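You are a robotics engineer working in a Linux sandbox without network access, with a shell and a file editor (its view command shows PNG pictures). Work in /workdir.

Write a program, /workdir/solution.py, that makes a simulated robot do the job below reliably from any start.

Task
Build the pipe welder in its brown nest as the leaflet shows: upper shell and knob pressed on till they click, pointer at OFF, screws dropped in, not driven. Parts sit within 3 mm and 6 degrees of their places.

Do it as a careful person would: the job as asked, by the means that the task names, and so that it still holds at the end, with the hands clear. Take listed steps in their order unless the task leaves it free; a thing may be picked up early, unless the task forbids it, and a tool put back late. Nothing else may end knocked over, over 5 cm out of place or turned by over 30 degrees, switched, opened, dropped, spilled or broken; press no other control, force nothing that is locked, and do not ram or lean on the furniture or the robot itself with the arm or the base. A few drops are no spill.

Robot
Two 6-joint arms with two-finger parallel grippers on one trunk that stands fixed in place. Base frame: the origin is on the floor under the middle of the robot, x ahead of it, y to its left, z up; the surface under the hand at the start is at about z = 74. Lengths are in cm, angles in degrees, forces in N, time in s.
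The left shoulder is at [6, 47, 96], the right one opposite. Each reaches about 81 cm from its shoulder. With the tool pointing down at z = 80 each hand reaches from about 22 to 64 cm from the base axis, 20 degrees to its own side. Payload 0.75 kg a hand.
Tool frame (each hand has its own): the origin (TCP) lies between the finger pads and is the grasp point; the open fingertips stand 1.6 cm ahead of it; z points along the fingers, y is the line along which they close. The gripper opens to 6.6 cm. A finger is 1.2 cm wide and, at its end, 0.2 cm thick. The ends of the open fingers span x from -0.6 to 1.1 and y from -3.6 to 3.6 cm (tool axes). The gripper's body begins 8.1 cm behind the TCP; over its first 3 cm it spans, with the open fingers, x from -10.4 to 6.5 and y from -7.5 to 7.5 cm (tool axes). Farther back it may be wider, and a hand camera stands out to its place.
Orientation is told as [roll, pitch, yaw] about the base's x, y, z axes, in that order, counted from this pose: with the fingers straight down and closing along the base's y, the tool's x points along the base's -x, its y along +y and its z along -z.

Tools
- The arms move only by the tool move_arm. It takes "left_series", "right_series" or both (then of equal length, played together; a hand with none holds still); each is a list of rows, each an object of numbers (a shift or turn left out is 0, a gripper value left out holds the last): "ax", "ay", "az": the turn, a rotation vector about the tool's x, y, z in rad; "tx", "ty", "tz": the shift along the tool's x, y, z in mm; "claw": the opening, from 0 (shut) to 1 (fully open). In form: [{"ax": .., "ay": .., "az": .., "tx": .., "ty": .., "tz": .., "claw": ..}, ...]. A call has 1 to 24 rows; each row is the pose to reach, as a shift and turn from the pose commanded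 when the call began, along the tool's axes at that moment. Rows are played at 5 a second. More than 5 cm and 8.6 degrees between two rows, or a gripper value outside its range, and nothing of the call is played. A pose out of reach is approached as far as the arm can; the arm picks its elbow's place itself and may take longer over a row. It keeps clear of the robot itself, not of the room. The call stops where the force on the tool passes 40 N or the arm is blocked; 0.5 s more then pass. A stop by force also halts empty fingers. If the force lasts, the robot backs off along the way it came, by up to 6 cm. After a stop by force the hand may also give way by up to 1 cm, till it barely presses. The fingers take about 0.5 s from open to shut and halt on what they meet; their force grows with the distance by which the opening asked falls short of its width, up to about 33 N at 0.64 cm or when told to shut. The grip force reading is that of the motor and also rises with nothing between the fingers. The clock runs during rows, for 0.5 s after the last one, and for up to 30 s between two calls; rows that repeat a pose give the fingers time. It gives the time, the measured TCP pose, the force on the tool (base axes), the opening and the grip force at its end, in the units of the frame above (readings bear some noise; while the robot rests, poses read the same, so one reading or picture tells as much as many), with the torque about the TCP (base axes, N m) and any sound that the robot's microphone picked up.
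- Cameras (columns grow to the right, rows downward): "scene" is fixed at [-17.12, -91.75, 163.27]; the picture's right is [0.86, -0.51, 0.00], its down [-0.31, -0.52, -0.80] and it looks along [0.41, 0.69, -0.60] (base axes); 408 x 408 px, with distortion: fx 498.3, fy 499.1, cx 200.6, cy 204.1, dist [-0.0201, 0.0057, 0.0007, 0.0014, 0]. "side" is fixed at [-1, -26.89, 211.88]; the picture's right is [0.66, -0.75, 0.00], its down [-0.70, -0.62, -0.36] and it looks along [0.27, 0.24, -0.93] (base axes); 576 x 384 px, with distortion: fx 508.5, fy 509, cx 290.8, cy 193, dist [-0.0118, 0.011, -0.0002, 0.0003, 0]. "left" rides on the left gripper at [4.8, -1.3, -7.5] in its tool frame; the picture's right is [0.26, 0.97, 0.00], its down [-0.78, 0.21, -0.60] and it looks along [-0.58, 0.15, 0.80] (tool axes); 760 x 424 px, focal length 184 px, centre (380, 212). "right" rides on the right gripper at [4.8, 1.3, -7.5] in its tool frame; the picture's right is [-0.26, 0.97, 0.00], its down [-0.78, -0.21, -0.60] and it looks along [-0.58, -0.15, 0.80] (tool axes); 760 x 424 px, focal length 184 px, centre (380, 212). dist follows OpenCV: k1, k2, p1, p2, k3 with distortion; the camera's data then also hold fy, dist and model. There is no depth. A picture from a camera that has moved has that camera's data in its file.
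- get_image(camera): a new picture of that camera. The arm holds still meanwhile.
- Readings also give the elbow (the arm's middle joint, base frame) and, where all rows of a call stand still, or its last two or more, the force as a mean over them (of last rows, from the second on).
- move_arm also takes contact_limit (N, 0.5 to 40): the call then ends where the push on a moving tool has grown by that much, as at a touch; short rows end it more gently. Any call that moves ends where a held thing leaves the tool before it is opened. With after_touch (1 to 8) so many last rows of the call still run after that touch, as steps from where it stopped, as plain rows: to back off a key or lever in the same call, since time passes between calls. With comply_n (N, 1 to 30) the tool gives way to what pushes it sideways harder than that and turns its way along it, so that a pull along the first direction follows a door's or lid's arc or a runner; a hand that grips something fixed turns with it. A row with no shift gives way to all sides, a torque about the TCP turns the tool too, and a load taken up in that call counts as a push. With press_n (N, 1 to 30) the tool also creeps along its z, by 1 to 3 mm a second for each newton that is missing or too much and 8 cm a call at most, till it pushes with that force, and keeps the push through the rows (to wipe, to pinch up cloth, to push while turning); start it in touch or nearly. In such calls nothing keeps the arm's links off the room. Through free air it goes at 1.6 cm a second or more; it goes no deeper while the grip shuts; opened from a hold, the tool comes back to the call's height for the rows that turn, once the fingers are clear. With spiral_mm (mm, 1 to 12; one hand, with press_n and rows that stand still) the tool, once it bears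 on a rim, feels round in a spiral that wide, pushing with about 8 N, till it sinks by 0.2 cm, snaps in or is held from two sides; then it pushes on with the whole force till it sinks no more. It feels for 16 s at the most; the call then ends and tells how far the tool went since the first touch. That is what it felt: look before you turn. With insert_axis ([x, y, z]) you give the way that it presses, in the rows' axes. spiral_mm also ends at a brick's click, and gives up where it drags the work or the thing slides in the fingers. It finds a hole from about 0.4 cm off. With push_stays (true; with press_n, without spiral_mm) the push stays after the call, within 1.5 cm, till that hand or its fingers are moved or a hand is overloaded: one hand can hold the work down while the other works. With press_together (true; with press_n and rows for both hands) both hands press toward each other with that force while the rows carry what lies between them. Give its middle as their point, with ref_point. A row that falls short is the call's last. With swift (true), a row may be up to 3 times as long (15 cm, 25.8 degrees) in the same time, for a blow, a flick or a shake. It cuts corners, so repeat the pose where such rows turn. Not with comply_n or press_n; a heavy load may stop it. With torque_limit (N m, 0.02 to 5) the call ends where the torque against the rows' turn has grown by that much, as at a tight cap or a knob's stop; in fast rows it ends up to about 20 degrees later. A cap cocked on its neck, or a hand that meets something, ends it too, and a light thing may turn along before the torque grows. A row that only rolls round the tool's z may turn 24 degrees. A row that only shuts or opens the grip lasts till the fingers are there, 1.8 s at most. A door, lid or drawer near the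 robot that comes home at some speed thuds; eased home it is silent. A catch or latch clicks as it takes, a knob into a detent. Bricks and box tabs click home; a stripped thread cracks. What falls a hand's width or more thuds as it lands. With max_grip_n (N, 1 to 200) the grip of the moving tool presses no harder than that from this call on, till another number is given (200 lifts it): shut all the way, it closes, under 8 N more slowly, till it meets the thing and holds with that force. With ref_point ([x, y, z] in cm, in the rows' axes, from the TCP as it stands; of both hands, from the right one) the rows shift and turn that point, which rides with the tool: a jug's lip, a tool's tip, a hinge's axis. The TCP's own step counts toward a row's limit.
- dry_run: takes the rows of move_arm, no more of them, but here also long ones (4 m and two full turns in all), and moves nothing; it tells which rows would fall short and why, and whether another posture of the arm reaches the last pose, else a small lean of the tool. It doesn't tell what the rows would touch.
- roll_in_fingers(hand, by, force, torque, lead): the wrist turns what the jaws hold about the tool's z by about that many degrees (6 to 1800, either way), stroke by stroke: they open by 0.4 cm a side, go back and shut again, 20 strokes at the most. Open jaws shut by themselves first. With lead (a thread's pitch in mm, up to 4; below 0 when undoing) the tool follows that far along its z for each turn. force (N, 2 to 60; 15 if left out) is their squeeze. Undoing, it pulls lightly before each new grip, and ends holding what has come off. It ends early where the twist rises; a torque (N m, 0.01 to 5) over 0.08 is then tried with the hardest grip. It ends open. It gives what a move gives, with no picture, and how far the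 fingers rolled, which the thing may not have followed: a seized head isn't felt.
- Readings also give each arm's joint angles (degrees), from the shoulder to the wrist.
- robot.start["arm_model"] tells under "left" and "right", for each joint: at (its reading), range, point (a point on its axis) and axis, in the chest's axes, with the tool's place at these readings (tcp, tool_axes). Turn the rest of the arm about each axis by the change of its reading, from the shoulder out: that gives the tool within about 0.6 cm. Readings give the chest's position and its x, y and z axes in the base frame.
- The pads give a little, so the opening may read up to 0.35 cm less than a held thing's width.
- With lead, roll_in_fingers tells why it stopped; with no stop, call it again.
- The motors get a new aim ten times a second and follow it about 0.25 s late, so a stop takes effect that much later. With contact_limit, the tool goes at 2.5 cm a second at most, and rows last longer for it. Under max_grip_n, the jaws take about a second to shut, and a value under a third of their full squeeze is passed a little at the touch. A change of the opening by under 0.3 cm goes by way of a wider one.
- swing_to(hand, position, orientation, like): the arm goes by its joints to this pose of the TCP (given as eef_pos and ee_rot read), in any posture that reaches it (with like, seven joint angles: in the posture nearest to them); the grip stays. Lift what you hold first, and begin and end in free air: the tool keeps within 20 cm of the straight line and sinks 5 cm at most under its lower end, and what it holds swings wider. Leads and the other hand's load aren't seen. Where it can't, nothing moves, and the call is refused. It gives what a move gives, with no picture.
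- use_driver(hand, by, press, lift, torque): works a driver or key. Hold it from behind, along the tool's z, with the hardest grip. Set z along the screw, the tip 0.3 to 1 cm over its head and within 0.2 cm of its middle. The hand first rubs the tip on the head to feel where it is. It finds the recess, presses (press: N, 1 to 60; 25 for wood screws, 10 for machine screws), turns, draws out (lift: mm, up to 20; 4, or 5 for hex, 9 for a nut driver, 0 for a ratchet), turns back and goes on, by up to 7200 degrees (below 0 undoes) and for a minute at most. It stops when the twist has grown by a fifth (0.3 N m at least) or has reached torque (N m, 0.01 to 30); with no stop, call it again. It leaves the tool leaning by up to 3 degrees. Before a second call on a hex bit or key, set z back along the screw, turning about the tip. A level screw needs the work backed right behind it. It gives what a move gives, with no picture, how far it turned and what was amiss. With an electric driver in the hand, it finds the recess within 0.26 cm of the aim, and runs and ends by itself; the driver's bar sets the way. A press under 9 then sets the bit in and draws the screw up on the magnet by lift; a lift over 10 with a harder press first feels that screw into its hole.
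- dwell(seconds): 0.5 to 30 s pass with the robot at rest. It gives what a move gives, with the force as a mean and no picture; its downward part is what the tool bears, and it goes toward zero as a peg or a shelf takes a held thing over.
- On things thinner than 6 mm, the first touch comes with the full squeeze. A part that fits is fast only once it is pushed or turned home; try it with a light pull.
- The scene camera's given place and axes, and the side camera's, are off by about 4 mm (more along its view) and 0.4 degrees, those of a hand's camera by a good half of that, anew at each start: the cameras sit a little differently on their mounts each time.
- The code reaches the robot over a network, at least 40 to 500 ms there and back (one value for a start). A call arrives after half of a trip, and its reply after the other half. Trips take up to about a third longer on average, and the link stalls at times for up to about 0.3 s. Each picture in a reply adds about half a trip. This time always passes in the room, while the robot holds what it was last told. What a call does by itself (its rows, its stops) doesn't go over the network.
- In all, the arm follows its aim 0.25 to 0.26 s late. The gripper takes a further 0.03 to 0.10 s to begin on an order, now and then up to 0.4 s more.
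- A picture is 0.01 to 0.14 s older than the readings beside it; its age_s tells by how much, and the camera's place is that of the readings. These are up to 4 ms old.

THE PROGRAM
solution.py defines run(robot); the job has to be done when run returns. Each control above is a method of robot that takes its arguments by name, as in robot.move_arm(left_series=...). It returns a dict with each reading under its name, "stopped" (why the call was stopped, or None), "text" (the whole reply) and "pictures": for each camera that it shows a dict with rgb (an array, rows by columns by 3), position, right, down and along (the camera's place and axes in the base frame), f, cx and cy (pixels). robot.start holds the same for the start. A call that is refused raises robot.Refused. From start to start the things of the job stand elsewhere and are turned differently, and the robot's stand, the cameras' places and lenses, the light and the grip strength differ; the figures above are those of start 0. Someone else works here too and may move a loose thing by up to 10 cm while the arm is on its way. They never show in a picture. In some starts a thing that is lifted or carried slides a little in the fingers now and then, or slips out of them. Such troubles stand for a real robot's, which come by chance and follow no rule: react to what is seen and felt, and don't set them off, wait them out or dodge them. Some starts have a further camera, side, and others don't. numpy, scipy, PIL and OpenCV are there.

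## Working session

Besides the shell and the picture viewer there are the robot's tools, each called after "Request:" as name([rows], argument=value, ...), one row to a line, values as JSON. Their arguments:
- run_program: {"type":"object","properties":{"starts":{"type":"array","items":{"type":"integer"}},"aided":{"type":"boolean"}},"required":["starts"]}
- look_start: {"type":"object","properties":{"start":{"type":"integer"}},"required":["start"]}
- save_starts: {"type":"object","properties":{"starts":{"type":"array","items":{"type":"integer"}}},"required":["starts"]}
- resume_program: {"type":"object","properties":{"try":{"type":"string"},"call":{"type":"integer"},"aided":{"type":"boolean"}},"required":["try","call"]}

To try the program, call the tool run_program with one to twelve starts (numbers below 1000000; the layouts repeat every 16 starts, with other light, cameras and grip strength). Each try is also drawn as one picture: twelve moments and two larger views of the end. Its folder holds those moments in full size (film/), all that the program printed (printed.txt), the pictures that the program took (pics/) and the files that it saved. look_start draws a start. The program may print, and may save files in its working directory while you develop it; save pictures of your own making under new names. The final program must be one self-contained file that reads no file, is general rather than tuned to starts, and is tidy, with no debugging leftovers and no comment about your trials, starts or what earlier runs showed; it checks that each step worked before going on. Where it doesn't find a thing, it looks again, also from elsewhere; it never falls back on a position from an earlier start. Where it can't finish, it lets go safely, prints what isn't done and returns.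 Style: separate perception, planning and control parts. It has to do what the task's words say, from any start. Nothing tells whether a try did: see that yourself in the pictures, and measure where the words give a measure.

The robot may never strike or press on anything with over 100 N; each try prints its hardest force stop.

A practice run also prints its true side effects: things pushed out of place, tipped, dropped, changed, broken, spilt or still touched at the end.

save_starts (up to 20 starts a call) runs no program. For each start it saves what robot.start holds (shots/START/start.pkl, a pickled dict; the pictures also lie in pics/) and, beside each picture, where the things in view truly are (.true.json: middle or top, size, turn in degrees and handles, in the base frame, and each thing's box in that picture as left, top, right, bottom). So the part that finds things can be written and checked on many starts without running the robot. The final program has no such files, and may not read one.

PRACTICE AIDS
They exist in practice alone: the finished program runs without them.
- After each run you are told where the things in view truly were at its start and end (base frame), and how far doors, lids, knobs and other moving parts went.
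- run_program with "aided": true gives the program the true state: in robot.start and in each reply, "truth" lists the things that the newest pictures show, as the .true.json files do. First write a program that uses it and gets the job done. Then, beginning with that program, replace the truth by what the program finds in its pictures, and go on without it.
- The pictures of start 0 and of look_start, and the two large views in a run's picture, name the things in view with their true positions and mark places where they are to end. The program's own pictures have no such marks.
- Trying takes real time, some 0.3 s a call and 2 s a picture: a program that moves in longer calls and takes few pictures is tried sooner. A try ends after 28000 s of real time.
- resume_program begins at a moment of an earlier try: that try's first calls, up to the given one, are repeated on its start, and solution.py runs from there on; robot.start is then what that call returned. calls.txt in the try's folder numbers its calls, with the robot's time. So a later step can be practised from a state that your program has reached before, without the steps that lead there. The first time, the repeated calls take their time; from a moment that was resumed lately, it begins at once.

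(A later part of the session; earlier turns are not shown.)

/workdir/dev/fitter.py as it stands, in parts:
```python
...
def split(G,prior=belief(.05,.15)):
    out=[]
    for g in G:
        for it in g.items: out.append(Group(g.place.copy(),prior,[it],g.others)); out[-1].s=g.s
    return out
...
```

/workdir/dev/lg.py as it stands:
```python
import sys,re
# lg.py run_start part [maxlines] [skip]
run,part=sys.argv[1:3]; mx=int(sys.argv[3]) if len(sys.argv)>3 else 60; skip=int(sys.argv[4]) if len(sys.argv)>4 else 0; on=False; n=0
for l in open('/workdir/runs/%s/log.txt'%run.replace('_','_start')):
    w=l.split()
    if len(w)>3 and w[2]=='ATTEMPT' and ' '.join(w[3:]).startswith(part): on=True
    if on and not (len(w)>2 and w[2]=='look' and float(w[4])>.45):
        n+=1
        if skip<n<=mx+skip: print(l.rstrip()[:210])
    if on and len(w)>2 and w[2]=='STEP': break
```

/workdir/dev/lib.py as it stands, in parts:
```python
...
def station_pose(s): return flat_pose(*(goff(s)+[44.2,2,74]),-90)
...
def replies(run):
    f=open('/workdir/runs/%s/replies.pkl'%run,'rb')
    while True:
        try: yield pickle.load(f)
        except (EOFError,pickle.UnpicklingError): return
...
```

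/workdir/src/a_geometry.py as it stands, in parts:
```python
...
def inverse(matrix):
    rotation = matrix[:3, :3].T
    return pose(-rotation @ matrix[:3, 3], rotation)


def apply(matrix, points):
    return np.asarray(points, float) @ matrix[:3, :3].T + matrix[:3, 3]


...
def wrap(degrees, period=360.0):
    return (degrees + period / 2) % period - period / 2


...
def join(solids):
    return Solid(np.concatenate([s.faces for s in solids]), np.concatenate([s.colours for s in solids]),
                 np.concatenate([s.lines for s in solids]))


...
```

```bash
cd /workdir; grep -B2 STOPPED runs/024_start*/log.txt | cut -c10-190; cat > dev/tr.py <<'E'
from lib import *
# tr.py run name c0 c1 : truth track in station frame
run=sys.argv[1].replace('_','_start'); s=int(run.split('start')[1]); St=inverse(station_pose(s)); last=None; n=-1
for k,kw,o in replies(run):
    if o is None: continue
    n+=1
    if n>int(sys.argv[4]): break
    t=o.get('truth')
    if n<int(sys.argv[3]) or not t: continue
    t=t['things'] if isinstance(t,dict) else t
    x=' '.join('%s y%d t%d'%(apply(St,x['centre']).round(2),wrap(x['yaw']+90),x['tilt']) for x in t if x['name'].startswith(sys.argv[2]))
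    if x!=last and x: print(n,k,x)
    last=x or last
E
cd dev; python tr.py 024_17 "shell screw" 696 730
```

```text
start16/log.txt-203 c98 look right 0.80 665 [-0.0 0.1 -0.1|0.0 -0.0 -0.0] 
start16/log.txt-203 c98 held lower shell 0.50 1148 [0.1 -0.1 0.1|-0.3 -0.0 -0.2] #20
start16/log.txt:206 c99 STOPPED stopped in row 8 (right hand): the held thing left the tool; the commanded pose is now the measured one 

start17/log.txt-1265 c698 measure screw 2 0.47 42 [0.1 -0.0 0.0|0.0 0.0 0.0] #178
start17/log.txt-1275 c703 grip screw 2 [-0.04 0.07 -0.09] 0.50 10.70 
start17/log.txt:1277 c704 STOPPED stopped in row 7 (left hand): the held thing left the tool; the commanded pose is now the measured one 

start20/log.txt-768 c443 in (0.6 1.1 -3.6 F2) 5.70 [0.11 -0.06 0.29] 
start20/log.txt-772 c446 down (0.4 1.1 -5.4 F8) 
start20/log.txt:775 c448 STOPPED stopped in row 7 (right hand): the held thing left the tool; the commanded pose is now the measured one 

start24/log.txt-1378 c780 measure terminal block 0.56 107 [-0.2 0.2 0.1|-0.1 -0.2 -0.9] #201
start24/log.txt-1378 c780 shows terminal block 0.60 of 4.4 
start24/log.txt:1383 c782 STOPPED stopped in row 6 (right hand): the force on the tool passed its limit at 40 N (the readings are from after the 

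start24/log.txt-1442 c806 measure terminal block 0.55 107 [-0.2 0.1 0.1|-0.1 -0.2 -0.9] #205
start24/log.txt-1442 c806 shows terminal block 0.58 of 4.4 
start24/log.txt:1448 c809 STOPPED stopped in row 6 (right hand): the force on the tool passed its limit at 41 N (the readings are from after the 

start24/log.txt-2308 c1289 measure lower shell 0.06 980 [0.2 0.0 0.0|0.0 -0.0 -0.1] #342
start24/log.txt-2308 c1289 held blue capacitor 0.18 51 [-0.8 -0.4 -1.5|0.8 6.8 -0.8] #343
start24/log.txt:2312 c1291 STOPPED stopped in row 6 (right hand): the force on the tool passed its limit at 48 N (the readings are from after the 

start28/log.txt-682 c400 in (-0.0 0.2 -2.4 F2) 5.00 [0.02 0.00 0.41] 
start28/log.txt-685 c402 down (-0.8 0.8 -5.5 F8) 
start28/log.txt:688 c404 STOPPED stopped in row 7 (right hand): the held thing left the tool; the commanded pose is now the measured one 

start29/log.txt-1296 c618 in (1.0 0.1 -4.8 F2) 2.66 [0.01 -0.10 0.17] 
start29/log.txt-1303 c624 down (0.3 0.7 -6.0 F8) 
start29/log.txt:1307 c626 STOPPED stopped in row 7 (right hand): the held thing left the tool; the commanded pose is now the measured one 
696 get_image [3.5 4.8 4.2] y1 t1 [-3.5 13.5  1.7] y0 t0 [ 0.  13.5  1.7] y0 t0 [ 3.5 13.5  1.7] y0 t0
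703 move_arm [3.5 4.8 4.2] y1 t1 [-3.2 13.7  1.8] y32 t3 [ 0.  13.5  1.7] y0 t0 [ 3.5 13.5  1.7] y0 t0
704 move_arm [3.5 4.8 4.2] y1 t1 [-3.5 13.5  1.7] y17 t4 [ 0.  13.5  1.7] y0 t0 [ 3.5 13.5  1.7] y0 t0
708 get_image [-3.5 13.5  1.7] y17 t4 [ 0.  13.5  1.7] y0 t0 [ 3.5 13.5  1.7] y0 t0 [ 7.  13.5  1.7] y0 t0
712 get_image [3.5 4.8 4.2] y1 t1 [-3.5 13.5  1.7] y17 t4 [ 0.  13.5  1.7] y0 t0 [ 3.5 13.5  1.7] y0 t0
718 get_image [-3.5 13.5  1.7] y17 t4 [ 0.  13.5  1.7] y0 t0 [ 3.5 13.5  1.7] y0 t0 [ 7.  13.5  1.7] y0 t0
722 get_image [ 0.  13.5  1.7] y0 t0 [ 3.5 13.5  1.7] y0 t0 [ 7.  13.5  1.7] y0 t0
```

```bash
cd /workdir/dev; python tr.py 024_19 "lower shell" 100 620 | head; python tr.py 024_24 "lower shell" 130 1700 | head;  python tr.py 024_28 "dial" 230 1900 | head; python tr.py 024_29 "dial" 430 1900 | head; python lg.py 024_19 shaft 30;  python lg.py 024_19 term 30; python lg.py 024_20 rocker 40
```

```text
100 get_image [8.2 0.  1.9] y0 t0
104 move_arm [8.3 0.  1.9] y0 t0
123 move_arm [8.2 0.  1.9] y0 t0
124 move_arm [8.3 0.  1.9] y0 t0
128 move_arm [8.2 0.  1.9] y0 t0
313 move_arm [8.3 0.  1.9] y-1 t0
322 move_arm [8.2 0.  1.9] y-1 t0
325 move_arm [8.2 0.  1.9] y0 t0
326 move_arm [8.3 0.  1.9] y-1 t0
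332 move_arm [8.3 0.  1.9] y0 t0
130 get_image [8.2 0.  1.9] y0 t0
184 move_arm [7.  4.3 2.3] y30 t11
186 move_arm [7.1 4.3 2.3] y29 t11
187 move_arm [12.7  2.7  2.4] y2 t11
323 move_arm [13.4  2.4  2.3] y-1 t11
577 move_arm [13.   2.5  4.3] y-1 t20
579 move_arm [13.   3.5  4.3] y8 t21
580 move_arm [13.4  3.7  4.5] y13 t23
582 move_arm [13.3  3.7  4.6] y13 t24
583 move_arm [13.3  3.7  4.7] y12 t25
230 move_arm [ 16.9 -13.7   2.1] y176 t0
245 move_arm [ 16.8 -13.6   2.1] y176 t0
246 move_arm [ 16.8 -13.6   5.5] y176 t0
248 move_arm [ 5.8 -3.4 10.2] y-30 t0
249 move_arm [ 3.4 -2.3  5.3] y0 t0
251 move_arm [ 3.2 -2.2  4.4] y0 t3
252 move_arm [ 3.3 -2.4  4.5] y0 t3
253 move_arm [ 3.3 -2.3  4.5] y0 t3
254 move_arm [ 3.2 -2.3  4.1] y0 t3
255 move_arm [ 3.3 -2.5  4. ] y0 t2
430 move_arm [41.1 -6.8  2.1] y139 t0
453 move_arm [41.  -6.8  2.1] y139 t0
454 move_arm [41.1 -7.   5.7] y139 t0
456 move_arm [15.5  2.2 10.9] y-65 t7
457 move_arm [ 3.5 -2.2  5.4] y-1 t0
459 move_arm [ 3.3 -2.1  4.4] y-1 t3
460 move_arm [ 3.3 -2.3  4.4] y0 t3
461 move_arm [ 3.3 -2.4  4.3] y0 t3
462 move_arm [ 3.3 -2.4  3.8] y0 t2
464 move_arm [ 3.2 -2.4  3.8] y0 t2
813 c369 ATTEMPT shaft bush 0
832 c375 close shaft bush sc 1.5 q 0.68 sup 0.84 [-0.2 0.0 -0.0|-0.0 0.0 0.3] lean 0 #76
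832 c375 PLAN shaft bush left 1.40 0 0 True 5.96
839 c377 measure shaft bush 0.72 81 [0.1 1.1 0.0|-0.0 -0.0 0.0] #77
839 c377 shows shaft bush 0.72 of 2.1
850 c382 grip shaft bush [0.02 -0.29 0.44] 1.16 29.50
852 c384 held shaft bush 0.23 48 [-2.3 0.0 -1.1|0.1 -24.6 0.0] #78
852 c384 MISHAP the shaft bush has turned in the fingers
852 c384 ATTEMPT shaft bush 1
882 c397 close shaft bush sc 1.2 q 0.78 sup 0.73 [-1.4 -6.0 4.5|-51.1 -51.2 -78.8] lean 90 #79
882 c397 PLAN shaft bush left 1.40 -44 0 False 39.82
893 c399 measure shaft bush 0.67 87 [-0.3 0.4 -0.4|-0.2 -0.0 -0.1] #80
893 c399 shows shaft bush 0.52 of 2.1
901 c403 grip shaft bush [0.09 -0.01 0.09] 1.28 30.10
904 c405 held shaft bush 0.58 57 [-1.3 -0.0 -0.7|0.1 0.2 0.0] #81
911 c408 held shaft bush 0.77 57 [-0.1 -0.0 -0.1|-0.0 -0.0 -0.0] #82
919 c413 ATTEMPT shaft bush 2
932 c418 close shaft bush sc 1.5 q 0.73 sup 0.75 [2.3 -0.4 0.7|0.4 0.5 90.2] lean 0 #83
932 c418 PLAN shaft bush left 1.40 0 0 True 0.19
938 c420 measure shaft bush 0.56 82 [-0.1 -0.1 0.0|0.0 0.0 0.0] #84
938 c420 shows shaft bush 0.68 of 2.1
948 c425 grip shaft bush [0.01 0.02 -0.04] 1.30 29.60
950 c427 held shaft bush 0.46 55 [0.1 0.0 -0.1|0.2 0.6 -0.0] #85
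953 c429 measure lower shell 0.01 610 [-0.1 0.0 0.0|-0.0 -0.0 0.0] #86
953 c429 held shaft bush 0.49 52 [0.0 0.0 -0.0|0.0 0.1 0.0] #87
961 c433 TRY shaft bush IN (-0.1 -0.2 1.5 F3) land (-0.7 -1.0 -1.5 F2) (-0.4 -0.6 -2.7 F2)
961 c434 held shaft bush 0.49 54 [0.1 0.0 -0.1|0.1 0.4 0.0] #88
961 c434 in (-0.5 -0.7 -2.6 F2) 0.80 [-0.07 0.05 2.39]
966 c437 down (-1.7 -1.5 -15.8 F2)
970 c441 measure shaft bush 0.00 59 [0.0 0.0 0.0|-0.0 0.0 0.0] #89
970 c441 ATTEMPT terminal block 0
980 c444 look right 0.36 453 [0.0 0.0 0.0|0.0 0.0 0.0]
1002 c456 found rocker switch sc 1.9 q 0.68 sup 0.50 [27.96 25.82 0.75] yaw -8 lean 0 #90
1065 c490 look right 0.38 276 [0.0 0.0 0.0|0.0 0.0 0.0]
1065 c490 found heater unit sc 37.4 q 0.60 sup 0.68 [-21.86 9.24 2.03] yaw 105 lean 11 #91
1065 c490 found upper shell sc 49.0 q 0.78 sup 0.60 [24.61 -9.93 0.95] yaw -100 lean 0 #92
1065 c490 found green indicator sc 0.4 q 0.74 sup 0.38 [9.79 -4.21 1.33] yaw -84 lean 90 #93
1065 c490 found blue capacitor sc 1.6 q 0.88 sup 0.61 [36.86 -3.62 0.99] yaw 140 lean 0 #94
1065 c490 found rocker switch sc 1.5 q 0.65 sup 0.41 [27.97 25.80 0.75] yaw -10 lean 0 #95
1065 c490 found pointer knob sc 1.7 q 0.68 sup 0.40 [34.58 5.40 1.40] yaw -91 lean 0 #96
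1065 c490 TRUTH terminal block [6.29 15.63 -1.37] yaw 52 tilt 0
1065 c490 STEP terminal block False cpu 150.97
1022 c593 ATTEMPT rocker switch 0
1026 c595 look right 0.34 70 [0.0 0.0 0.0|0.0 0.0 0.0]
1030 c597 close rocker switch sc 1.3 q 0.53 sup 0.38 [0.1 -0.5 -0.1|-0.0 0.0 0.6] lean 0 #144
1030 c597 PLAN rocker switch right 1.88 52 14 False 63.74
1038 c599 look right 0.00 0 [0.0 0.0 0.0|0.0 0.0 0.0]
1038 c599 measure rocker switch 0.49 187 [1.5 1.3 0.1|-0.0 0.0 0.4] #145
1038 c599 shows rocker switch 0.64 of 3.8
1047 c604 grip rocker switch [-0.05 0.14 0.03] 1.45 33.30
1048 c606 look right 0.00 0 [0.0 0.0 0.0|0.0 0.0 0.0]
1048 c606 held rocker switch 0.36 77 [-1.6 0.1 -1.1|0.1 2.0 0.1] #146
1053 c608 look right 0.38 458 [0.0 0.0 0.0|0.0 0.0 0.0]
1053 c608 held rocker switch 0.41 77 [-0.0 0.0 -0.0|0.0 0.0 0.0] #147
1058 c612 ATTEMPT rocker switch 1
1069 c617 close rocker switch sc 0.7 q 0.55 sup 0.29 [6.1 7.5 10.3|3.3 -89.7 4.0] lean 90 #148
1069 c617 PLAN rocker switch right 1.82 -90 0 False 23.76
1076 c619 measure rocker switch 0.36 134 [-0.2 0.1 -0.2|-0.8 -0.2 0.0] #149
1076 c619 shows rocker switch 0.58 of 3.6
1085 c624 grip rocker switch [0.06 -0.05 -0.00] 1.73 32.70
1087 c626 held rocker switch 0.26 104 [0.1 -0.2 -1.4|-0.3 -4.4 0.3] #150
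1091 c628 held rocker switch 0.21 108 [0.4 0.0 0.3|0.3 0.7 -0.1] #151
1097 c632 ATTEMPT rocker switch 2
1106 c636 close mains inlet sc 0.6 q 0.53 sup 0.30 [-126.1 -13.0 10.3|71.9 65.5 -66.3] lean 90 #152
1122 c646 found upper shell sc 51.2 q 0.79 sup 0.55 [27.80 -10.04 0.95] yaw -89 lean 0 #153
1122 c646 found rocker switch sc 0.9 q 0.67 sup 0.41 [30.08 -13.46 1.03] yaw -1 lean 90 #154
1122 c646 found mains inlet sc 0.8 q 0.39 sup 0.41 [28.03 -0.87 0.75] yaw 83 lean 0 #155
1122 c646 found pointer knob sc 1.8 q 0.66 sup 0.38 [39.68 -3.14 0.80] yaw -178 lean 0 #156
1143 c650 close mains inlet sc 0.6 q 0.50 sup 0.30 [-126.4 -12.8 10.3|72.8 63.9 -64.4] lean 90 #157
1194 c684 found heater unit sc 41.4 q 0.63 sup 0.54 [-33.22 10.07 2.11] yaw -11 lean 3 #158
1194 c684 found upper shell sc 31.1 q 0.75 sup 0.49 [27.82 -10.04 0.95] yaw -89 lean 0 #159
1194 c684 found rocker switch sc 1.1 q 0.73 sup 0.42 [30.07 -13.48 1.04] yaw 1 lean 90 #160
1194 c684 found mains inlet sc 1.0 q 0.49 sup 0.41 [27.99 -0.89 0.75] yaw 82 lean 0 #161
1194 c684 found pointer knob sc 1.7 q 0.72 sup 0.39 [39.71 -3.15 0.80] yaw -179 lean 0 #162
1218 c688 close mains inlet sc 0.6 q 0.52 sup 0.29 [-126.2 -13.1 10.3|72.7 63.7 -63.6] lean 90 #163
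1218 c688 TRUTH rocker switch [-17.38 -18.48 -1.95] yaw 1 tilt 90
1218 c688 STEP rocker switch False cpu 176.54Exception ignored on flushing sys.stdout:
BrokenPipeError: [Errno 32] Broken pipe
```

```bash
cd /workdir/dev; python tr.py 024_19 "lower shell" 333 620 2>&1| tail -n 8; python lg.py 024_19 dial 30; python tr.py 024_28 "dial" 255 1900 2>&1| tail -8; python tr.py 024_29 "dial" 464 1900 2>&1 | tail -7;  python lg.py 024_28 dial 30; python lg.py 024_28 shaft 30; python lg.py 024_24 green 36 8
```

```text
426 move_arm [ 47.1 -13.8  21.4] y-173 t37
428 move_arm [ 47.1 -13.7  21.3] y-174 t37
430 move_arm [ 47.1 -13.7  21.3] y-174 t38
432 move_arm [ 47.1 -13.6  21.2] y-174 t38
433 move_arm [ 47.1 -13.6  21.2] y-174 t39
439 move_arm [ 47.1 -13.6  21.2] y-174 t40
440 move_arm [ 47.1 -13.5  21.2] y-174 t40
443 move_arm [16.7 10.9  2.1] y-90 t8
754 c342 ATTEMPT dial thermostat 0
765 c346 close dial thermostat sc 1.9 q 0.35 sup 0.54 [0.2 0.3 -0.0|0.2 -0.1 2.0] lean 0 #69
765 c346 PLAN dial thermostat right 1.90 -8 0 True 10.30
769 c348 measure dial thermostat 0.53 235 [-0.1 -0.2 -0.0|-0.0 0.0 -0.3] #70
769 c348 shows dial thermostat 0.34 of 5.1
775 c351 grip dial thermostat [-0.04 -0.06 0.08] 1.89 29.70
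778 c353 held dial thermostat 0.48 300 [0.1 -0.2 0.0|0.5 -0.3 -0.5] #71
787 c356 measure lower shell 0.58 837 [-0.0 -0.1 -0.2|-0.0 0.0 0.7] #72
787 c356 held dial thermostat 0.48 299 [-0.0 -0.0 -0.0|-0.1 -0.2 -0.0] #73
799 c361 TRY dial thermostat IN (-0.6 0.2 1.0 F4) land (-0.2 0.1 -0.5 F2) raster (0.4 -0.1 -3.7 F2)
799 c362 held dial thermostat 0.45 285 [-0.0 -0.0 -0.2|0.3 0.4 0.4] #74
799 c362 in (0.4 -0.2 -3.5 F2) 2.68 [-0.02 -0.04 0.41]
803 c365 down (0.1 -0.1 -6.0 F8)
813 c369 measure dial thermostat 0.20 201 [-0.5 0.5 0.1|0.5 0.5 -0.3] #75
813 c369 shows dial thermostat 0.41 of 5.1
813 c369 TRUTH dial thermostat [-0.23 -0.06 4.85] yaw -1 tilt 2
813 c369 STEP dial thermostat True cpu 110.48
1809 move_arm [ 4.3 -2.1  3.2] y64 t82
1810 get_image [ 4.3 -2.1  3.2] y65 t82
1811 move_arm [ 4.3 -2.1  3.2] y67 t83
1812 move_arm [ 4.3 -2.1  3.2] y68 t83
1813 move_arm [ 4.3 -2.1  3.1] y56 t80
1820 move_arm [ 4.3 -2.1  3.1] y58 t81
1821 move_arm [ 4.3 -2.1  3.1] y62 t83
1822 move_arm [ 4.3 -2.1  3.1] y57 t80
1544 move_arm [ 4.2 -2.2  3.1] y58 t79
1548 move_arm [ 4.3 -2.2  3.1] y57 t79
1551 move_arm [ 4.3 -2.2  3.1] y57 t80
1559 move_arm [ 4.3 -2.1  3.2] y68 t85
1560 move_arm [ 4.3 -2.1  3.1] y57 t80
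1595 move_arm [ 4.2 -2.2  3.1] y58 t80
1596 move_arm [ 4.2 -2.2  3.1] y57 t80
405 c237 ATTEMPT dial thermostat 0
414 c241 close dial thermostat sc 1.6 q 0.40 sup 0.41 [-0.1 0.1 -0.1|-0.0 -0.1 0.5] lean 0 #61
414 c241 PLAN dial thermostat right 1.90 0 0 True 5.86
417 c243 measure dial thermostat 0.47 243 [-0.0 0.2 0.0|0.1 -0.0 -0.6] #62
417 c243 shows dial thermostat 0.42 of 5.8
421 c245 grip dial thermostat [-0.06 -0.09 0.08] 1.89 32.80
423 c247 held dial thermostat 0.37 294 [-0.9 -0.1 -0.7|-0.1 -0.1 0.0] #63
430 c250 measure lower shell 0.56 947 [0.6 0.7 -0.4|0.0 0.0 0.7] #64
430 c250 held dial thermostat 0.37 297 [0.2 0.0 -0.1|-0.2 0.3 0.1] #65
441 c255 TRY dial thermostat IN (0.1 1.1 2.8 F2) land (-0.2 1.3 -0.9 F3) raster (0.6 -1.0 -2.5 F2)
441 c256 held dial thermostat 0.42 295 [0.2 -0.1 -0.2|0.2 0.3 -0.5] #66
441 c256 in (0.4 -0.8 -2.3 F2) 2.32 [-0.08 -0.04 0.53]
444 c259 down (-0.7 0.1 -6.8 F9)
449 c263 measure dial thermostat 0.27 196 [-0.0 0.9 0.0|0.2 0.1 -1.4] #67
449 c263 shows dial thermostat 0.28 of 5.5
449 c263 TRUTH dial thermostat [-0.18 -0.25 0.76] yaw 0 tilt 0
449 c263 STEP dial thermostat True cpu 59.82
449 c263 ATTEMPT shaft bush 0
463 c268 close shaft bush sc 1.6 q 0.78 sup 0.75 [0.2 0.0 -0.0|0.0 -0.0 -0.0] lean 0 #68
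463 c268 PLAN shaft bush right 1.40 0 0 True 0.89
468 c270 measure shaft bush 0.60 79 [-0.1 0.1 0.0|-0.0 -0.0 0.0] #69
468 c270 shows shaft bush 0.74 of 2.1
475 c274 grip shaft bush [0.08 -0.04 0.04] 1.21 32.90
477 c276 held shaft bush 0.48 44 [-0.3 -0.0 -0.2|-0.1 0.1 0.0] #70
481 c278 measure lower shell 0.54 805 [-0.8 -0.6 0.0|0.0 -0.0 -0.2] #71
481 c278 held shaft bush 0.47 44 [-0.1 -0.0 -0.0|-0.0 0.0 0.0] #72
494 c284 TRY shaft bush IN (-2.0 0.7 7.0 F21) land (-3.6 2.4 6.3 F26) sweep (-3.4 2.8 6.2 F25) raster (21.9 3.4 -19.1 F6)
494 c285 held shaft bush 0.50 46 [1.0 -0.0 -0.1|-0.1 7.6 0.0] #73
494 c285 in (22.7 2.7 -19.0 F6) 9.54 [0.27 -2.27 0.75]
496 c287 measure lower shell 0.51 608 [0.6 0.3 0.1|-0.0 -0.0 0.2] #74
496 c287 held shaft bush 0.46 45 [-0.0 0.0 -0.0|0.0 0.0 -0.0] #75
503 c291 TRY shaft bush IN (1.0 -0.7 0.0 F0) land (1.7 -1.5 -2.2 F3)
503 c292 held shaft bush 0.56 45 [-0.1 0.0 -0.1|0.0 -0.2 -0.0] #76
503 c292 in (1.6 -1.4 -2.2 F3) 0.14 [-0.14 -0.16 2.43]
505 c294 measure lower shell 0.54 840 [-0.3 0.1 0.2|-0.0 -0.0 0.1] #77
505 c294 held shaft bush 0.55 46 [-0.0 -0.0 -0.0|0.0 -0.1 -0.0] #78
509 c297 TRY shaft bush IN (-0.2 -0.1 2.5 F3) land (-0.5 -0.2 -1.5 F3) (-0.1 -0.5 -2.8 F3)
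509 c298 held shaft bush 0.50 47 [0.0 -0.0 -0.1|0.0 -0.2 -0.0] #79
509 c298 in (-0.1 -0.5 -2.7 F3) 0.43 [-0.05 0.01 2.38]
513 c301 down (-0.7 -0.3 -14.1 F2)
517 c305 measure shaft bush 0.14 58 [-0.3 0.2 -0.2|-0.1 -0.1 -0.0] #80
517 c305 shows shaft bush 0.74 of 1.6
517 c305 TRUTH shaft bush [-0.30 -0.01 0.75] yaw -5 tilt 15
517 c305 STEP shaft bush True cpu 63.32
243 c130 ATTEMPT green indicator 1
266 c143 close green indicator sc 0.3 q 0.73 sup 0.45 [16.3 0.4 -9.1|43.6 -43.6 81.1] lean 0 #32
266 c143 PLAN green indicator right 0.42 0 0 True 0.35
271 c145 measure green indicator 0.44 55 [0.4 0.1 0.0|0.0 -0.0 0.0] #33
271 c145 shows green indicator 0.73 of 0.6
280 c150 grip green indicator [0.07 0.18 0.04] 0.28 31.70
282 c152 held green indicator 0.23 12 [0.9 0.1 -0.2|-0.2 5.3 -0.0] #34
285 c154 measure lower shell 0.52 1346 [0.2 0.1 0.2|0.0 -0.0 0.0] #35
285 c154 held green indicator 0.19 24 [2.5 0.1 0.0|-0.2 7.3 -0.0] #36
295 c160 TRY green indicator IN (-0.5 0.6 2.6 F2) land (-0.7 0.8 -0.3 F2) (-0.9 1.1 -1.3 F7) sweep (0.5 -1.7 -4.1 F2)
295 c161 held green indicator 0.16 22 [-1.3 -0.0 0.3|0.0 -6.1 0.0] #37
295 c161 in (0.2 -0.5 -4.1 F2) 6.15 [-0.05 -0.02 0.38]
297 c163 measure lower shell 0.50 1389 [-0.5 -0.2 -0.1|0.0 -0.0 0.4] #38
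297 c163 held green indicator 0.19 29 [3.8 -0.3 -1.3|0.6 14.8 -0.1] #39
297 c163 MISHAP the green indicator has turned in the fingers
297 c163 ATTEMPT green indicator 2
319 c174 close green indicator sc 0.4 q 0.70 sup 0.48 [3.2 0.0 3.8|5.0 -89.9 4.9] lean 90 #40
319 c174 PLAN green indicator right 0.42 52 0 False 42.95
333 c177 measure green indicator 0.61 71 [0.4 -0.1 0.1|0.0 -0.0 -0.6] #41
333 c177 shows green indicator 0.76 of 1.2
340 c181 grip green indicator [0.00 -0.05 0.05] 0.31 32.30
342 c183 held green indicator 0.51 50 [0.1 0.1 0.0|-0.1 0.1 0.1] #42
347 c185 look right 0.41 591 [-0.2 -0.0 -0.2|-0.0 0.0 0.0]
347 c185 held green indicator 0.32 50 [1.7 -0.6 -6.1|0.6 16.6 -0.9] #43
347 c185 MISHAP the green indicator has turned in the fingers
347 c185 ATTEMPT green indicator 3
374 c197 close green indicator sc 0.5 q 0.73 sup 0.53 [-9.1 0.3 1.8|-143.8 -1.8 -107.0] lean 90 #44
374 c197 PLAN green indicator right 0.42 -90 0 False 21.70
384 c200 look right 0.34 699 [0.0 0.0 0.0|0.0 0.0 0.0]
384 c200 measure green indicator 0.54 73 [0.6 0.0 0.0|0.0 0.3 -0.4] #45
384 c200 shows green indicator 0.80 of 1.2
389 c203 grip green indicator [0.01 0.10 0.00] 0.31 32.20
391 c205 look right 0.40 764 [-0.1 0.0 -0.3|-0.0 0.0 -0.0]
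391 c205 held green indicator 0.37 14 [-0.4 0.0 -0.1|0.0 0.1 0.0] #46
399 c208 held green indicator 0.41 16 [0.2 0.0 2.3|-0.0 7.1 -0.3] #47
408 c215 ATTEMPT green indicator 4
```

```bash
cd /workdir; wc -l src/*.py dev/*.py; cat solution.py; cat src/k_run.py
```

```text
   227 src/a_geometry.py
   249 src/b_shapes.py
   264 src/c_vision.py
   115 src/d_scene.py
    47 src/da_station.py
   253 src/db_evidence.py
    63 src/dc_screw.py
   132 src/e_kinematics.py
    66 src/f_eye.py
   185 src/g_arm.py
   261 src/h_plan.py
   176 src/i_look.py
   345 src/j_work.py
    14 src/k_run.py
     9 dev/an1.py
    19 dev/an2.py
    26 dev/an3.py
     8 dev/an4.py
    84 dev/base.py
    16 dev/crops.py
    12 dev/dumps.py
    40 dev/f_big.py
    33 dev/f_finger.py
    21 dev/f_fric.py
    34 dev/f_joint.py
    33 dev/f_kin.py
    32 dev/f_kin2.py
    28 dev/f_kin3.py
    34 dev/f_lower.py
    54 dev/f_small.py
    30 dev/f_station.py
    17 dev/f_station2.py
    27 dev/f_station3.py
    32 dev/f_upper.py
     6 dev/fits.py
    56 dev/fitter.py
    10 dev/lg.py
   209 dev/lib.py
    12 dev/mkviews.py
    49 dev/mosaic.py
     5 dev/o1.py
    21 dev/o2.py
    11 dev/o3.py
     6 dev/o4.py
    15 dev/replay.py
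    13 dev/s2.py
    16 dev/scanposes.py
    21 dev/sheet.py
    14 dev/sol_full.py
    16 dev/summ.py
     4 dev/t1.py
     9 dev/t2.py
    28 dev/t_col.py
     8 dev/t_ev.py
    14 dev/t_false.py
    22 dev/t_plan.py
    15 dev/t_screw.py
    15 dev/t_stock.py
    13 dev/tr.py
  3594 total
import sys; sys.path.insert(0,'/workdir/dev')
import lib, traceback
from lib import *
def run(robot):
    s,R=dev_robot(robot); k=Lookout(R); k.prepare(); w=Worker(k); bad=[]
    for n in KINDS:
        try: ok=w.install(n)
        except Exception:
            note('CRASH',traceback.format_exc()); ok=False; w.upset=True
        dev_truth(R,k.scene,n,s); note('STEP',n,ok,'cpu',time.process_time())
        if not ok:
            bad.append(n)
            if n=='lower shell' or len(bad)>2: break
    w.withdraw(); print('bad',bad)


def run(robot):
    lookout = Lookout(robot)
    try:
        lookout.prepare()
    except Mishap as mishap:
        print("Nothing is built:", mishap)
        return
    worker, steps = Worker(lookout), list(KINDS)
    while steps and worker.install(steps[0]):
        steps.pop(0)
    worker.withdraw()
    print("Not done: " + ", ".join(steps) if steps else "The pipe welder is built.")
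```

```bash
cd /workdir; cat src/j_work.py
```

```text
# ======================================================================================
# The job: handling the parts
# ======================================================================================

SCREW_GAP = 0.25
HARDEST_PRESS = 13.0


class Load:
    """A part in a hand. held is its pose in the tool's frame, goal the pose that it is to take."""

    def __init__(self, name, move, held, asked):
        self.name, self.kind, self.move, self.arm = name, KINDS[name], move, move.arm
        self.held, self.support, self.pitch = held, 0.0, 0.0
        self.goal, self.twist, self.views = move.goal, pose(), []
        self.least_gap = max(self.arm.gap - 0.4, (self.arm.gap + asked) / 2)

    def is_held(self):
        return self.arm.gap > self.least_gap

    def place(self):
        return self.arm.tool @ self.held

    def miss(self):
        return apply(self.goal, self.kind.nose) - apply(self.place(), self.kind.nose)

    def height(self):
        return -self.miss()[2]

    def entered(self):
        return self.height() < (0.3 if self.name == "heater unit" else self.kind.entry - 0.22)

    def tool_at(self, height):
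        """The tool's pose that holds the part at a height over its goal."""
        return shifted(self.goal, height * UP) @ inverse(self.held)

    def lower(self, height, force):
        """Goes down to a height over the goal, or till the part bears on something with a force."""
        for step in range(12):
            way = self.height() - height
            if way < 0.04 or self.arm.force[2] > force:
                break
            self.arm.sink(min(way + 0.05, 0.4), 0.14)


class Worker:
    """Picks the parts up and sets them in."""

    def __init__(self, lookout):
        self.lookout, self.scene, self.arms = lookout, lookout.scene, lookout.arms
        self.load, self.upset = None, False

    def find_held(self, load, view, doubt=1.0):
        """Refines the pose in the tool's frame of the part that the hand holds, which may have slid or turned."""
        if not load.is_held():
            raise Mishap("the %s slipped out" % load.name)
        if load.kind.screw:
            load.views = load.views[-1:] + [view]
            if len(load.views) == 2:
                sight = ScrewSight(load.views, view.tool @ load.held)
                load.held = inverse(view.tool) @ sight.pose(0.2, view.tool[:3, 1])
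                note("screw", load.arm.gap, sight.head, sight.head_contrast, sight.end, sight.end_contrast, lean_of(load.place()), screw=sight)
            return
        hidden, view.hidden = view.hidden, view.bare

        def fit_from(pitch, doubt, reaches):
            start = view.tool @ pitched(load.held, pitch)
            prior = belief(np.array([0.12, 0.03, 0.12]) * doubt, np.array([1.5, 3, 1.5]) * doubt, view.tool)
            return Fit([view], load.kind.shape, start, carried(prior, start[:3, 3] - apply(view.tool, TIP)), None,
                       reaches, 3.0 if load.kind.big else 2.0)

        fit = fit_from(load.pitch, doubt, (6, 4, 3, 2))
        if fit.support < max(0.88 * load.support, 0.3):
            other = max((fit_from(pitch, 2.0, (9, 6, 4, 3, 2)) for pitch in (0, -7, 7, -16, 16, -28, 28)),
                        key=lambda found: found.support)
            fit = other if other.support > 1.05 * fit.support else fit
        view.hidden = hidden
        found = inverse(view.tool) @ fit.place
        note("held", load.name, "%.2f" % fit.support, fit.count, difference(load.held, found), fit=fit)
        if load.name == "heater unit" and load.support:
            load.pitch = float(np.degrees(difference(load.held, found)[4]))
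        load.held, load.support = pitched(found, -load.pitch), fit.support

    def pick(self, name, move):
        """Takes a part up."""
        arm, grasp, scene, kind, lookout = move.arm, move.grasp, self.scene, KINDS[name], self.lookout
        lookout.use(arm)
        scene.places[name] = move.start
        tool, gap = grasp.twisted(move.start, move.twist) @ grasp.hand, grasp.gap(move.twist)
        rise = apply(move.start, kind.skin)[:, 2].max() - apply(tool, finger_points(gap))[:, 2].min() + 0.8
        arm.travel(shifted(tool, rise * UP), max(gap, 2.5), CRUISE)
        view = lookout.look(arm)
        doubt, tipping = (0.06 if scene.at_home(name) else 0.2), (0.7 if lean_of(move.start) < 3 else 3.0)
        fit = lookout.measure(name, view, [doubt, doubt, 0.04 * tipping], [tipping, tipping, 12 * doubt])
        if not scene.at_home(name) and lookout.shows(name, view, fit.place) < 0.1 and fit.support < 0.35:
            raise Mishap("the %s isn't where it was" % name)
        scene.places[name] = fit.place
        tool = arm.tool @ inverse(view.tool) @ grasp.twisted(fit.place, move.twist) @ grasp.hand
        miss = arm.home_in(tool, across=0.08 if kind.screw else 0.12, tries=4, gap=gap)
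        held = inverse(arm.tool) @ tool @ inverse(grasp.hand)
        held = shifted(inverse(grasp.hand), (apply(held, apply(grasp.hand, TIP)) - TIP) * [1, 0, 1])
        asked = SCREW_GAP if kind.screw else 0.0
        arm.set_gap(asked)
        note("grip", name, miss, arm.gap, arm.reply[arm.side + "_grip_force"])
        if not max(grasp.width - 0.45, asked + 0.05) < arm.gap < grasp.width + 0.3:
            arm.set_gap(gap)
            arm.rise(rise)
            raise Mishap("the fingers missed the %s" % name)
        load = self.load = Load(name, move, held, asked)
        arm.rise(3.5)
        self.find_held(load, lookout.look(arm, load))

    def carry(self, load, height):
        """Brings a load over its goal."""
        hanging = apply(load.arm.tool, TIP)[2] - apply(load.place(), load.kind.skin)[:, 2].min()
        load.arm.travel(self.reachable(load, height), None, CRUISE + hanging)
        self.sight(load)

    def reachable(self, load, height):
        """The tool's pose at a height over the goal, if the part hasn't turned too far in the fingers for that."""
        tool, judge = load.tool_at(0), Judge(self.scene.relief([load.name]))
        turned = angle_between(load.held, inverse(load.move.grasp.hand))
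        if not load.arm.chain.reaches(load.arm.chain.forward(load.arm.calibration.joints(tool)), 0.3) or turned > 4 and (
                judge.relief.room(apply(tool, BODY_POINTS), 0.2) < 0 or judge.fingers_room(tool, load.arm.gap, 0.0) < -0.5):
            raise Mishap("the %s has turned in the fingers" % load.name)
        return load.tool_at(height)

    def sight(self, load):
        """Measures the load and its goal in one picture."""
        arm, scene = load.arm, self.scene
        view = self.lookout.look(arm, load)
        goal = load.move.goal
        if load.move.to_seat and scene.seated:
            self.lookout.find_shell(view)
            goal = scene.seat(load.name) @ load.twist
        self.find_held(load, view, 0.5)
        load.goal = arm.tool @ inverse(view.tool) @ goal

    def set_down(self, load):
        """Stands a load on the bench."""
        self.carry(load, 1.5)
        load.arm.glide(self.reachable(load, 0.5), step=0.6)
        load.lower(-0.06, 5.0)
        place = load.place()
        self.scene.places[load.name] = shifted(place, (load.move.goal[2, 3] - place[2, 3]) * UP)
        self.let_go(load, OPENING)

    def let_go(self, load, opening):
        arm, gap = load.arm, min(load.move.grasp.width + opening, FULL_GAP)
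        top = apply(load.place(), load.kind.skin)[:, 2].max()
        self.load = None
        arm.set_gap(gap)
        arm.rise(top - apply(arm.tool, finger_points(gap))[:, 2].min() + 1.0)

    def try_entry(self, load, attempt):
        """Lands a load on its seat's rim and feels for the way in. Tells whether it went in."""
        arm, kind = load.arm, load.kind
        across = unit(self.reachable(load, 0)[:3, 1] * [1, 1, 0])
        along = np.cross(UP, across) * (-1) ** attempt
        landing = load.goal
        if kind.slant:
            landing = nudged(landing, np.r_[0.1 * along + 0.05 * UP, np.radians(kind.slant) * np.cross(along, UP)])
        if kind.screw:
            landing = shifted(landing, along * min(0.06 * (attempt // 2 % 4), 0.15))
        arm.home_in(shifted(landing, (kind.entry + 0.2) * UP) @ inverse(load.held), apply(load.held, kind.nose),
                    0.06 if kind.screw else 0.08, 0.15, 3)
        trace = [state(load)]
        if load.name == "heater unit":
            load.lower(0.12, 5.0)
        else:
            arm.sink(load.height() - kind.entry + (0.08 if kind.slant else 0.18))
        trace += ["land", state(load)]
        if not kind.slant and not load.entered() and arm.force[2] < 4:
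            arm.sink(0.15)
            trace += [state(load)]
        if not kind.slant and not kind.screw and not load.entered():
            toward = unit(load.miss() * [1, 1, 0])
            arm.sweep(*[toward * reach for reach in (0.2, 0.35, 0.35, 0, 0)])
            trace += ["sweep", state(load)]
        if not kind.screw and not load.entered():
            miss = load.miss() * [1, 1, 0]
            middle, end = miss @ across, miss @ along - 0.24
            arm.sweep(*[across * (middle + side) + along * reach for side, reach in zip(
                [0.3, 0.3, -0.3, -0.3] * 3, np.linspace(end + 0.42, end, 12))], miss - 0.1 * along, miss - 0.1 * UP)
            trace += ["raster", state(load)]
        if not load.entered() and arm.force[2] < 4.5:
            arm.sink(0.15)
            trace += [state(load)]
        note("TRY", load.name, "IN" if load.entered() else "no", *trace)
        return load.entered()

    def is_in_hole(self, load):
        """Checks with a look that a screw goes down its hole, and not past the shell."""
        view, kind = self.lookout.look(load.arm, load), load.kind
        place, hole = view.tool @ load.held, apply(self.scene.seat(load.name), kind.entry * UP)
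        sunk = hole[2] - place[2, 3]
        sight = ScrewSight([view], place, sunk)
        across, along = sight.end + sight.axes @ (apply(place, sunk * UP) - hole)
        note("hole", across, along, sight.end_contrast, state(load), screw=sight)
        return abs(across) < 0.3 and along > -0.5

    def push_home(self, load):
        """Takes a load that has entered down to where it can be let go. Tells whether it got there."""
        kind, heard = load.kind, len(load.arm.sounds)
        if kind.screw:
            load.lower(kind.entry - 0.5, 5.0)
            if not self.is_in_hole(load):
                return False
        else:
            self.find_held(load, self.lookout.look(load.arm, load))
        nose = apply(load.arm.tool @ pitched(load.held, load.pitch), kind.nose) - apply(load.goal, kind.nose)
        note("in", state(load), lean_of(load.place()), nose)
        if not load.entered() or lean_of(load.place()) > kind.slant + 3 or nose[2] > load.height() + 0.3:
            return False
        load.lower(kind.drop, 7.0)
        if load.name == "pointer knob" and load.height() < 0.35 and len(load.arm.sounds) == heard:
            load.lower(-0.3, 9.0)
        note("down", state(load))
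        return load.height() < kind.drop + 0.25 and length(load.miss()[:2]) < 0.33

    def insert(self, load):
        """Brings a load into its seat and lets it go."""
        arm, kind = load.arm, load.kind
        load.twist = inverse(self.scene.seat(load.name)) @ load.goal
        self.carry(load, kind.entry + 1.2)
        for attempt in range(24 if kind.screw else 6 if kind.big else 12):
            if self.try_entry(load, attempt) and self.push_home(load):
                self.scene.places[load.name] = self.scene.seat(load.name) @ load.twist
                self.let_go(load, 0.7 if kind.big or kind.screw else LETTING_GO)
                return
            arm.rise(kind.entry + 0.7 - load.height())
            if kind.screw:
                load.views = [self.lookout.look(arm, load)]
                arm.rise(1.0)
            self.sight(load)
        raise Mishap("the %s doesn't go in" % load.name)

    def is_seated(self, name, arm):
        """Checks with a look whether a part that was let go sits in its seat."""
        scene, kind = self.scene, KINDS[name]
        arm.set_gap(max(arm.gap, min(arm.gap + 1.5, 4.0)))
        view, seat = self.lookout.look(arm), scene.places[name]
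        fit = self.lookout.measure(name, view, [0.1, 0.1, 0.15], [2.0, 2.0, 3.0])
        self.lookout.shows(name, view, fit.place)
        scene.places[name] = fit.place
        return length(apply(fit.place, kind.middle) - apply(seat, kind.middle)) < 0.45 and angle_between(fit.place, seat) < 10

    def catches(self):
        """How many catches hold, going by the sounds."""
        return self.lookout.sounds.count("snap") - self.lookout.sounds.count("pop")

    def press(self, name, button):
        """Presses on a point of a seated part with shut fingertips, till it clicks or the press is hard."""
        point = apply(self.scene.seat(name), button)
        choice = Judge(self.scene.relief()).pressing(self.arms, point + 0.3 * UP)
        if choice is None:
            return
        arm, tool = choice
        self.lookout.use(arm)
        arm.travel(shifted(tool, 1.5 * UP), 0, CRUISE)
        view, before = self.lookout.look(arm), self.catches()
        arm.home_in(arm.tool @ inverse(view.tool) @ shifted(tool, 0.2 * UP), across=0.15, along=0.2, tries=2)
        for step in range(10):
            arm.sink(0.2)
            note("press", apply(arm.tool, TIP) - point, arm.force, arm.sounds)
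            if arm.force[2] > HARDEST_PRESS or self.catches() != before:
                break
        arm.rise(2.5)

    def latch(self):
        """Presses the seated parts that have a catch until each has clicked. Tells whether they all hold."""
        names = [name for name in self.scene.seated if KINDS[name].buttons]
        for name in names[::-1]:
            for button in KINDS[name].buttons:
                if self.catches() < len(names):
                    self.press(name, button)
        return self.catches() >= len(names)

    def recover(self):
        """Gets the hand clear after a mishap, and stands what it still holds on the bench."""
        load, arm = self.load, self.lookout.active
        if load is not None:
            self.scene.places[load.name] = load.place()
        arm.rise(max(1.0, CRUISE - 1 - apply(arm.tool, TIP)[2]))
        if load is not None and load.is_held():
            load.move = Planner(self.scene, [arm], load.name).put_back(load.move, load.held)
            load.goal = load.move.goal
            arm.travel(load.tool_at(2.0), None, CRUISE + 2)
            arm.glide(load.tool_at(0.6), step=0.6)
            load.lower(-0.1, 5.0)
            self.scene.places[load.name] = load.place()
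            self.let_go(load, OPENING)
        self.load, self.upset = None, False

    def place(self, name):
        """Makes one move with a part. Tells whether it then sits in its seat."""
        move = Planner(self.scene, self.arms, name).next_move()
        if move is None:
            raise Mishap("no hand can take the %s as it lies" % name)
        note("PLAN", name, move.arm.side, move.grasp.width, move.grasp.lean, move.twist, move.to_seat, move.cost)
        self.pick(name, move)
        if not move.to_seat:
            self.set_down(self.load)
            return False
        self.insert(self.load)
        return self.is_seated(name, move.arm)

    def install(self, name):
        """Does one part's step of the leaflet. Tells whether that worked."""
        for attempt in range(9):
            note("ATTEMPT", name, attempt, snapshot=(self, name))
            try:
                if self.upset:
                    self.recover()
                if name not in self.scene.seated:
                    if not self.lookout.locate(name):
                        return False
                    if not self.place(name):
                        continue
                    self.scene.seat_part(name)
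                if self.latch():
                    return True
                if KINDS[name].buttons:
                    self.scene.seated.remove(name)
            except Mishap as mishap:
                note("MISHAP", str(mishap))
                self.upset = True
        return False

    def withdraw(self):
        """Lets go of what is held and takes both hands away."""
        for attempt in range(4):
            try:
                if self.upset:
                    self.recover()
                for arm in self.arms:
                    self.lookout.park(arm)
                return
            except Mishap:
                self.upset = True


def pitched(held, degrees):
    """A held part's pose after it has turned about the line between the fingertips."""
    return pose(TIP) @ turn("y", degrees) @ pose(-TIP) @ held
```

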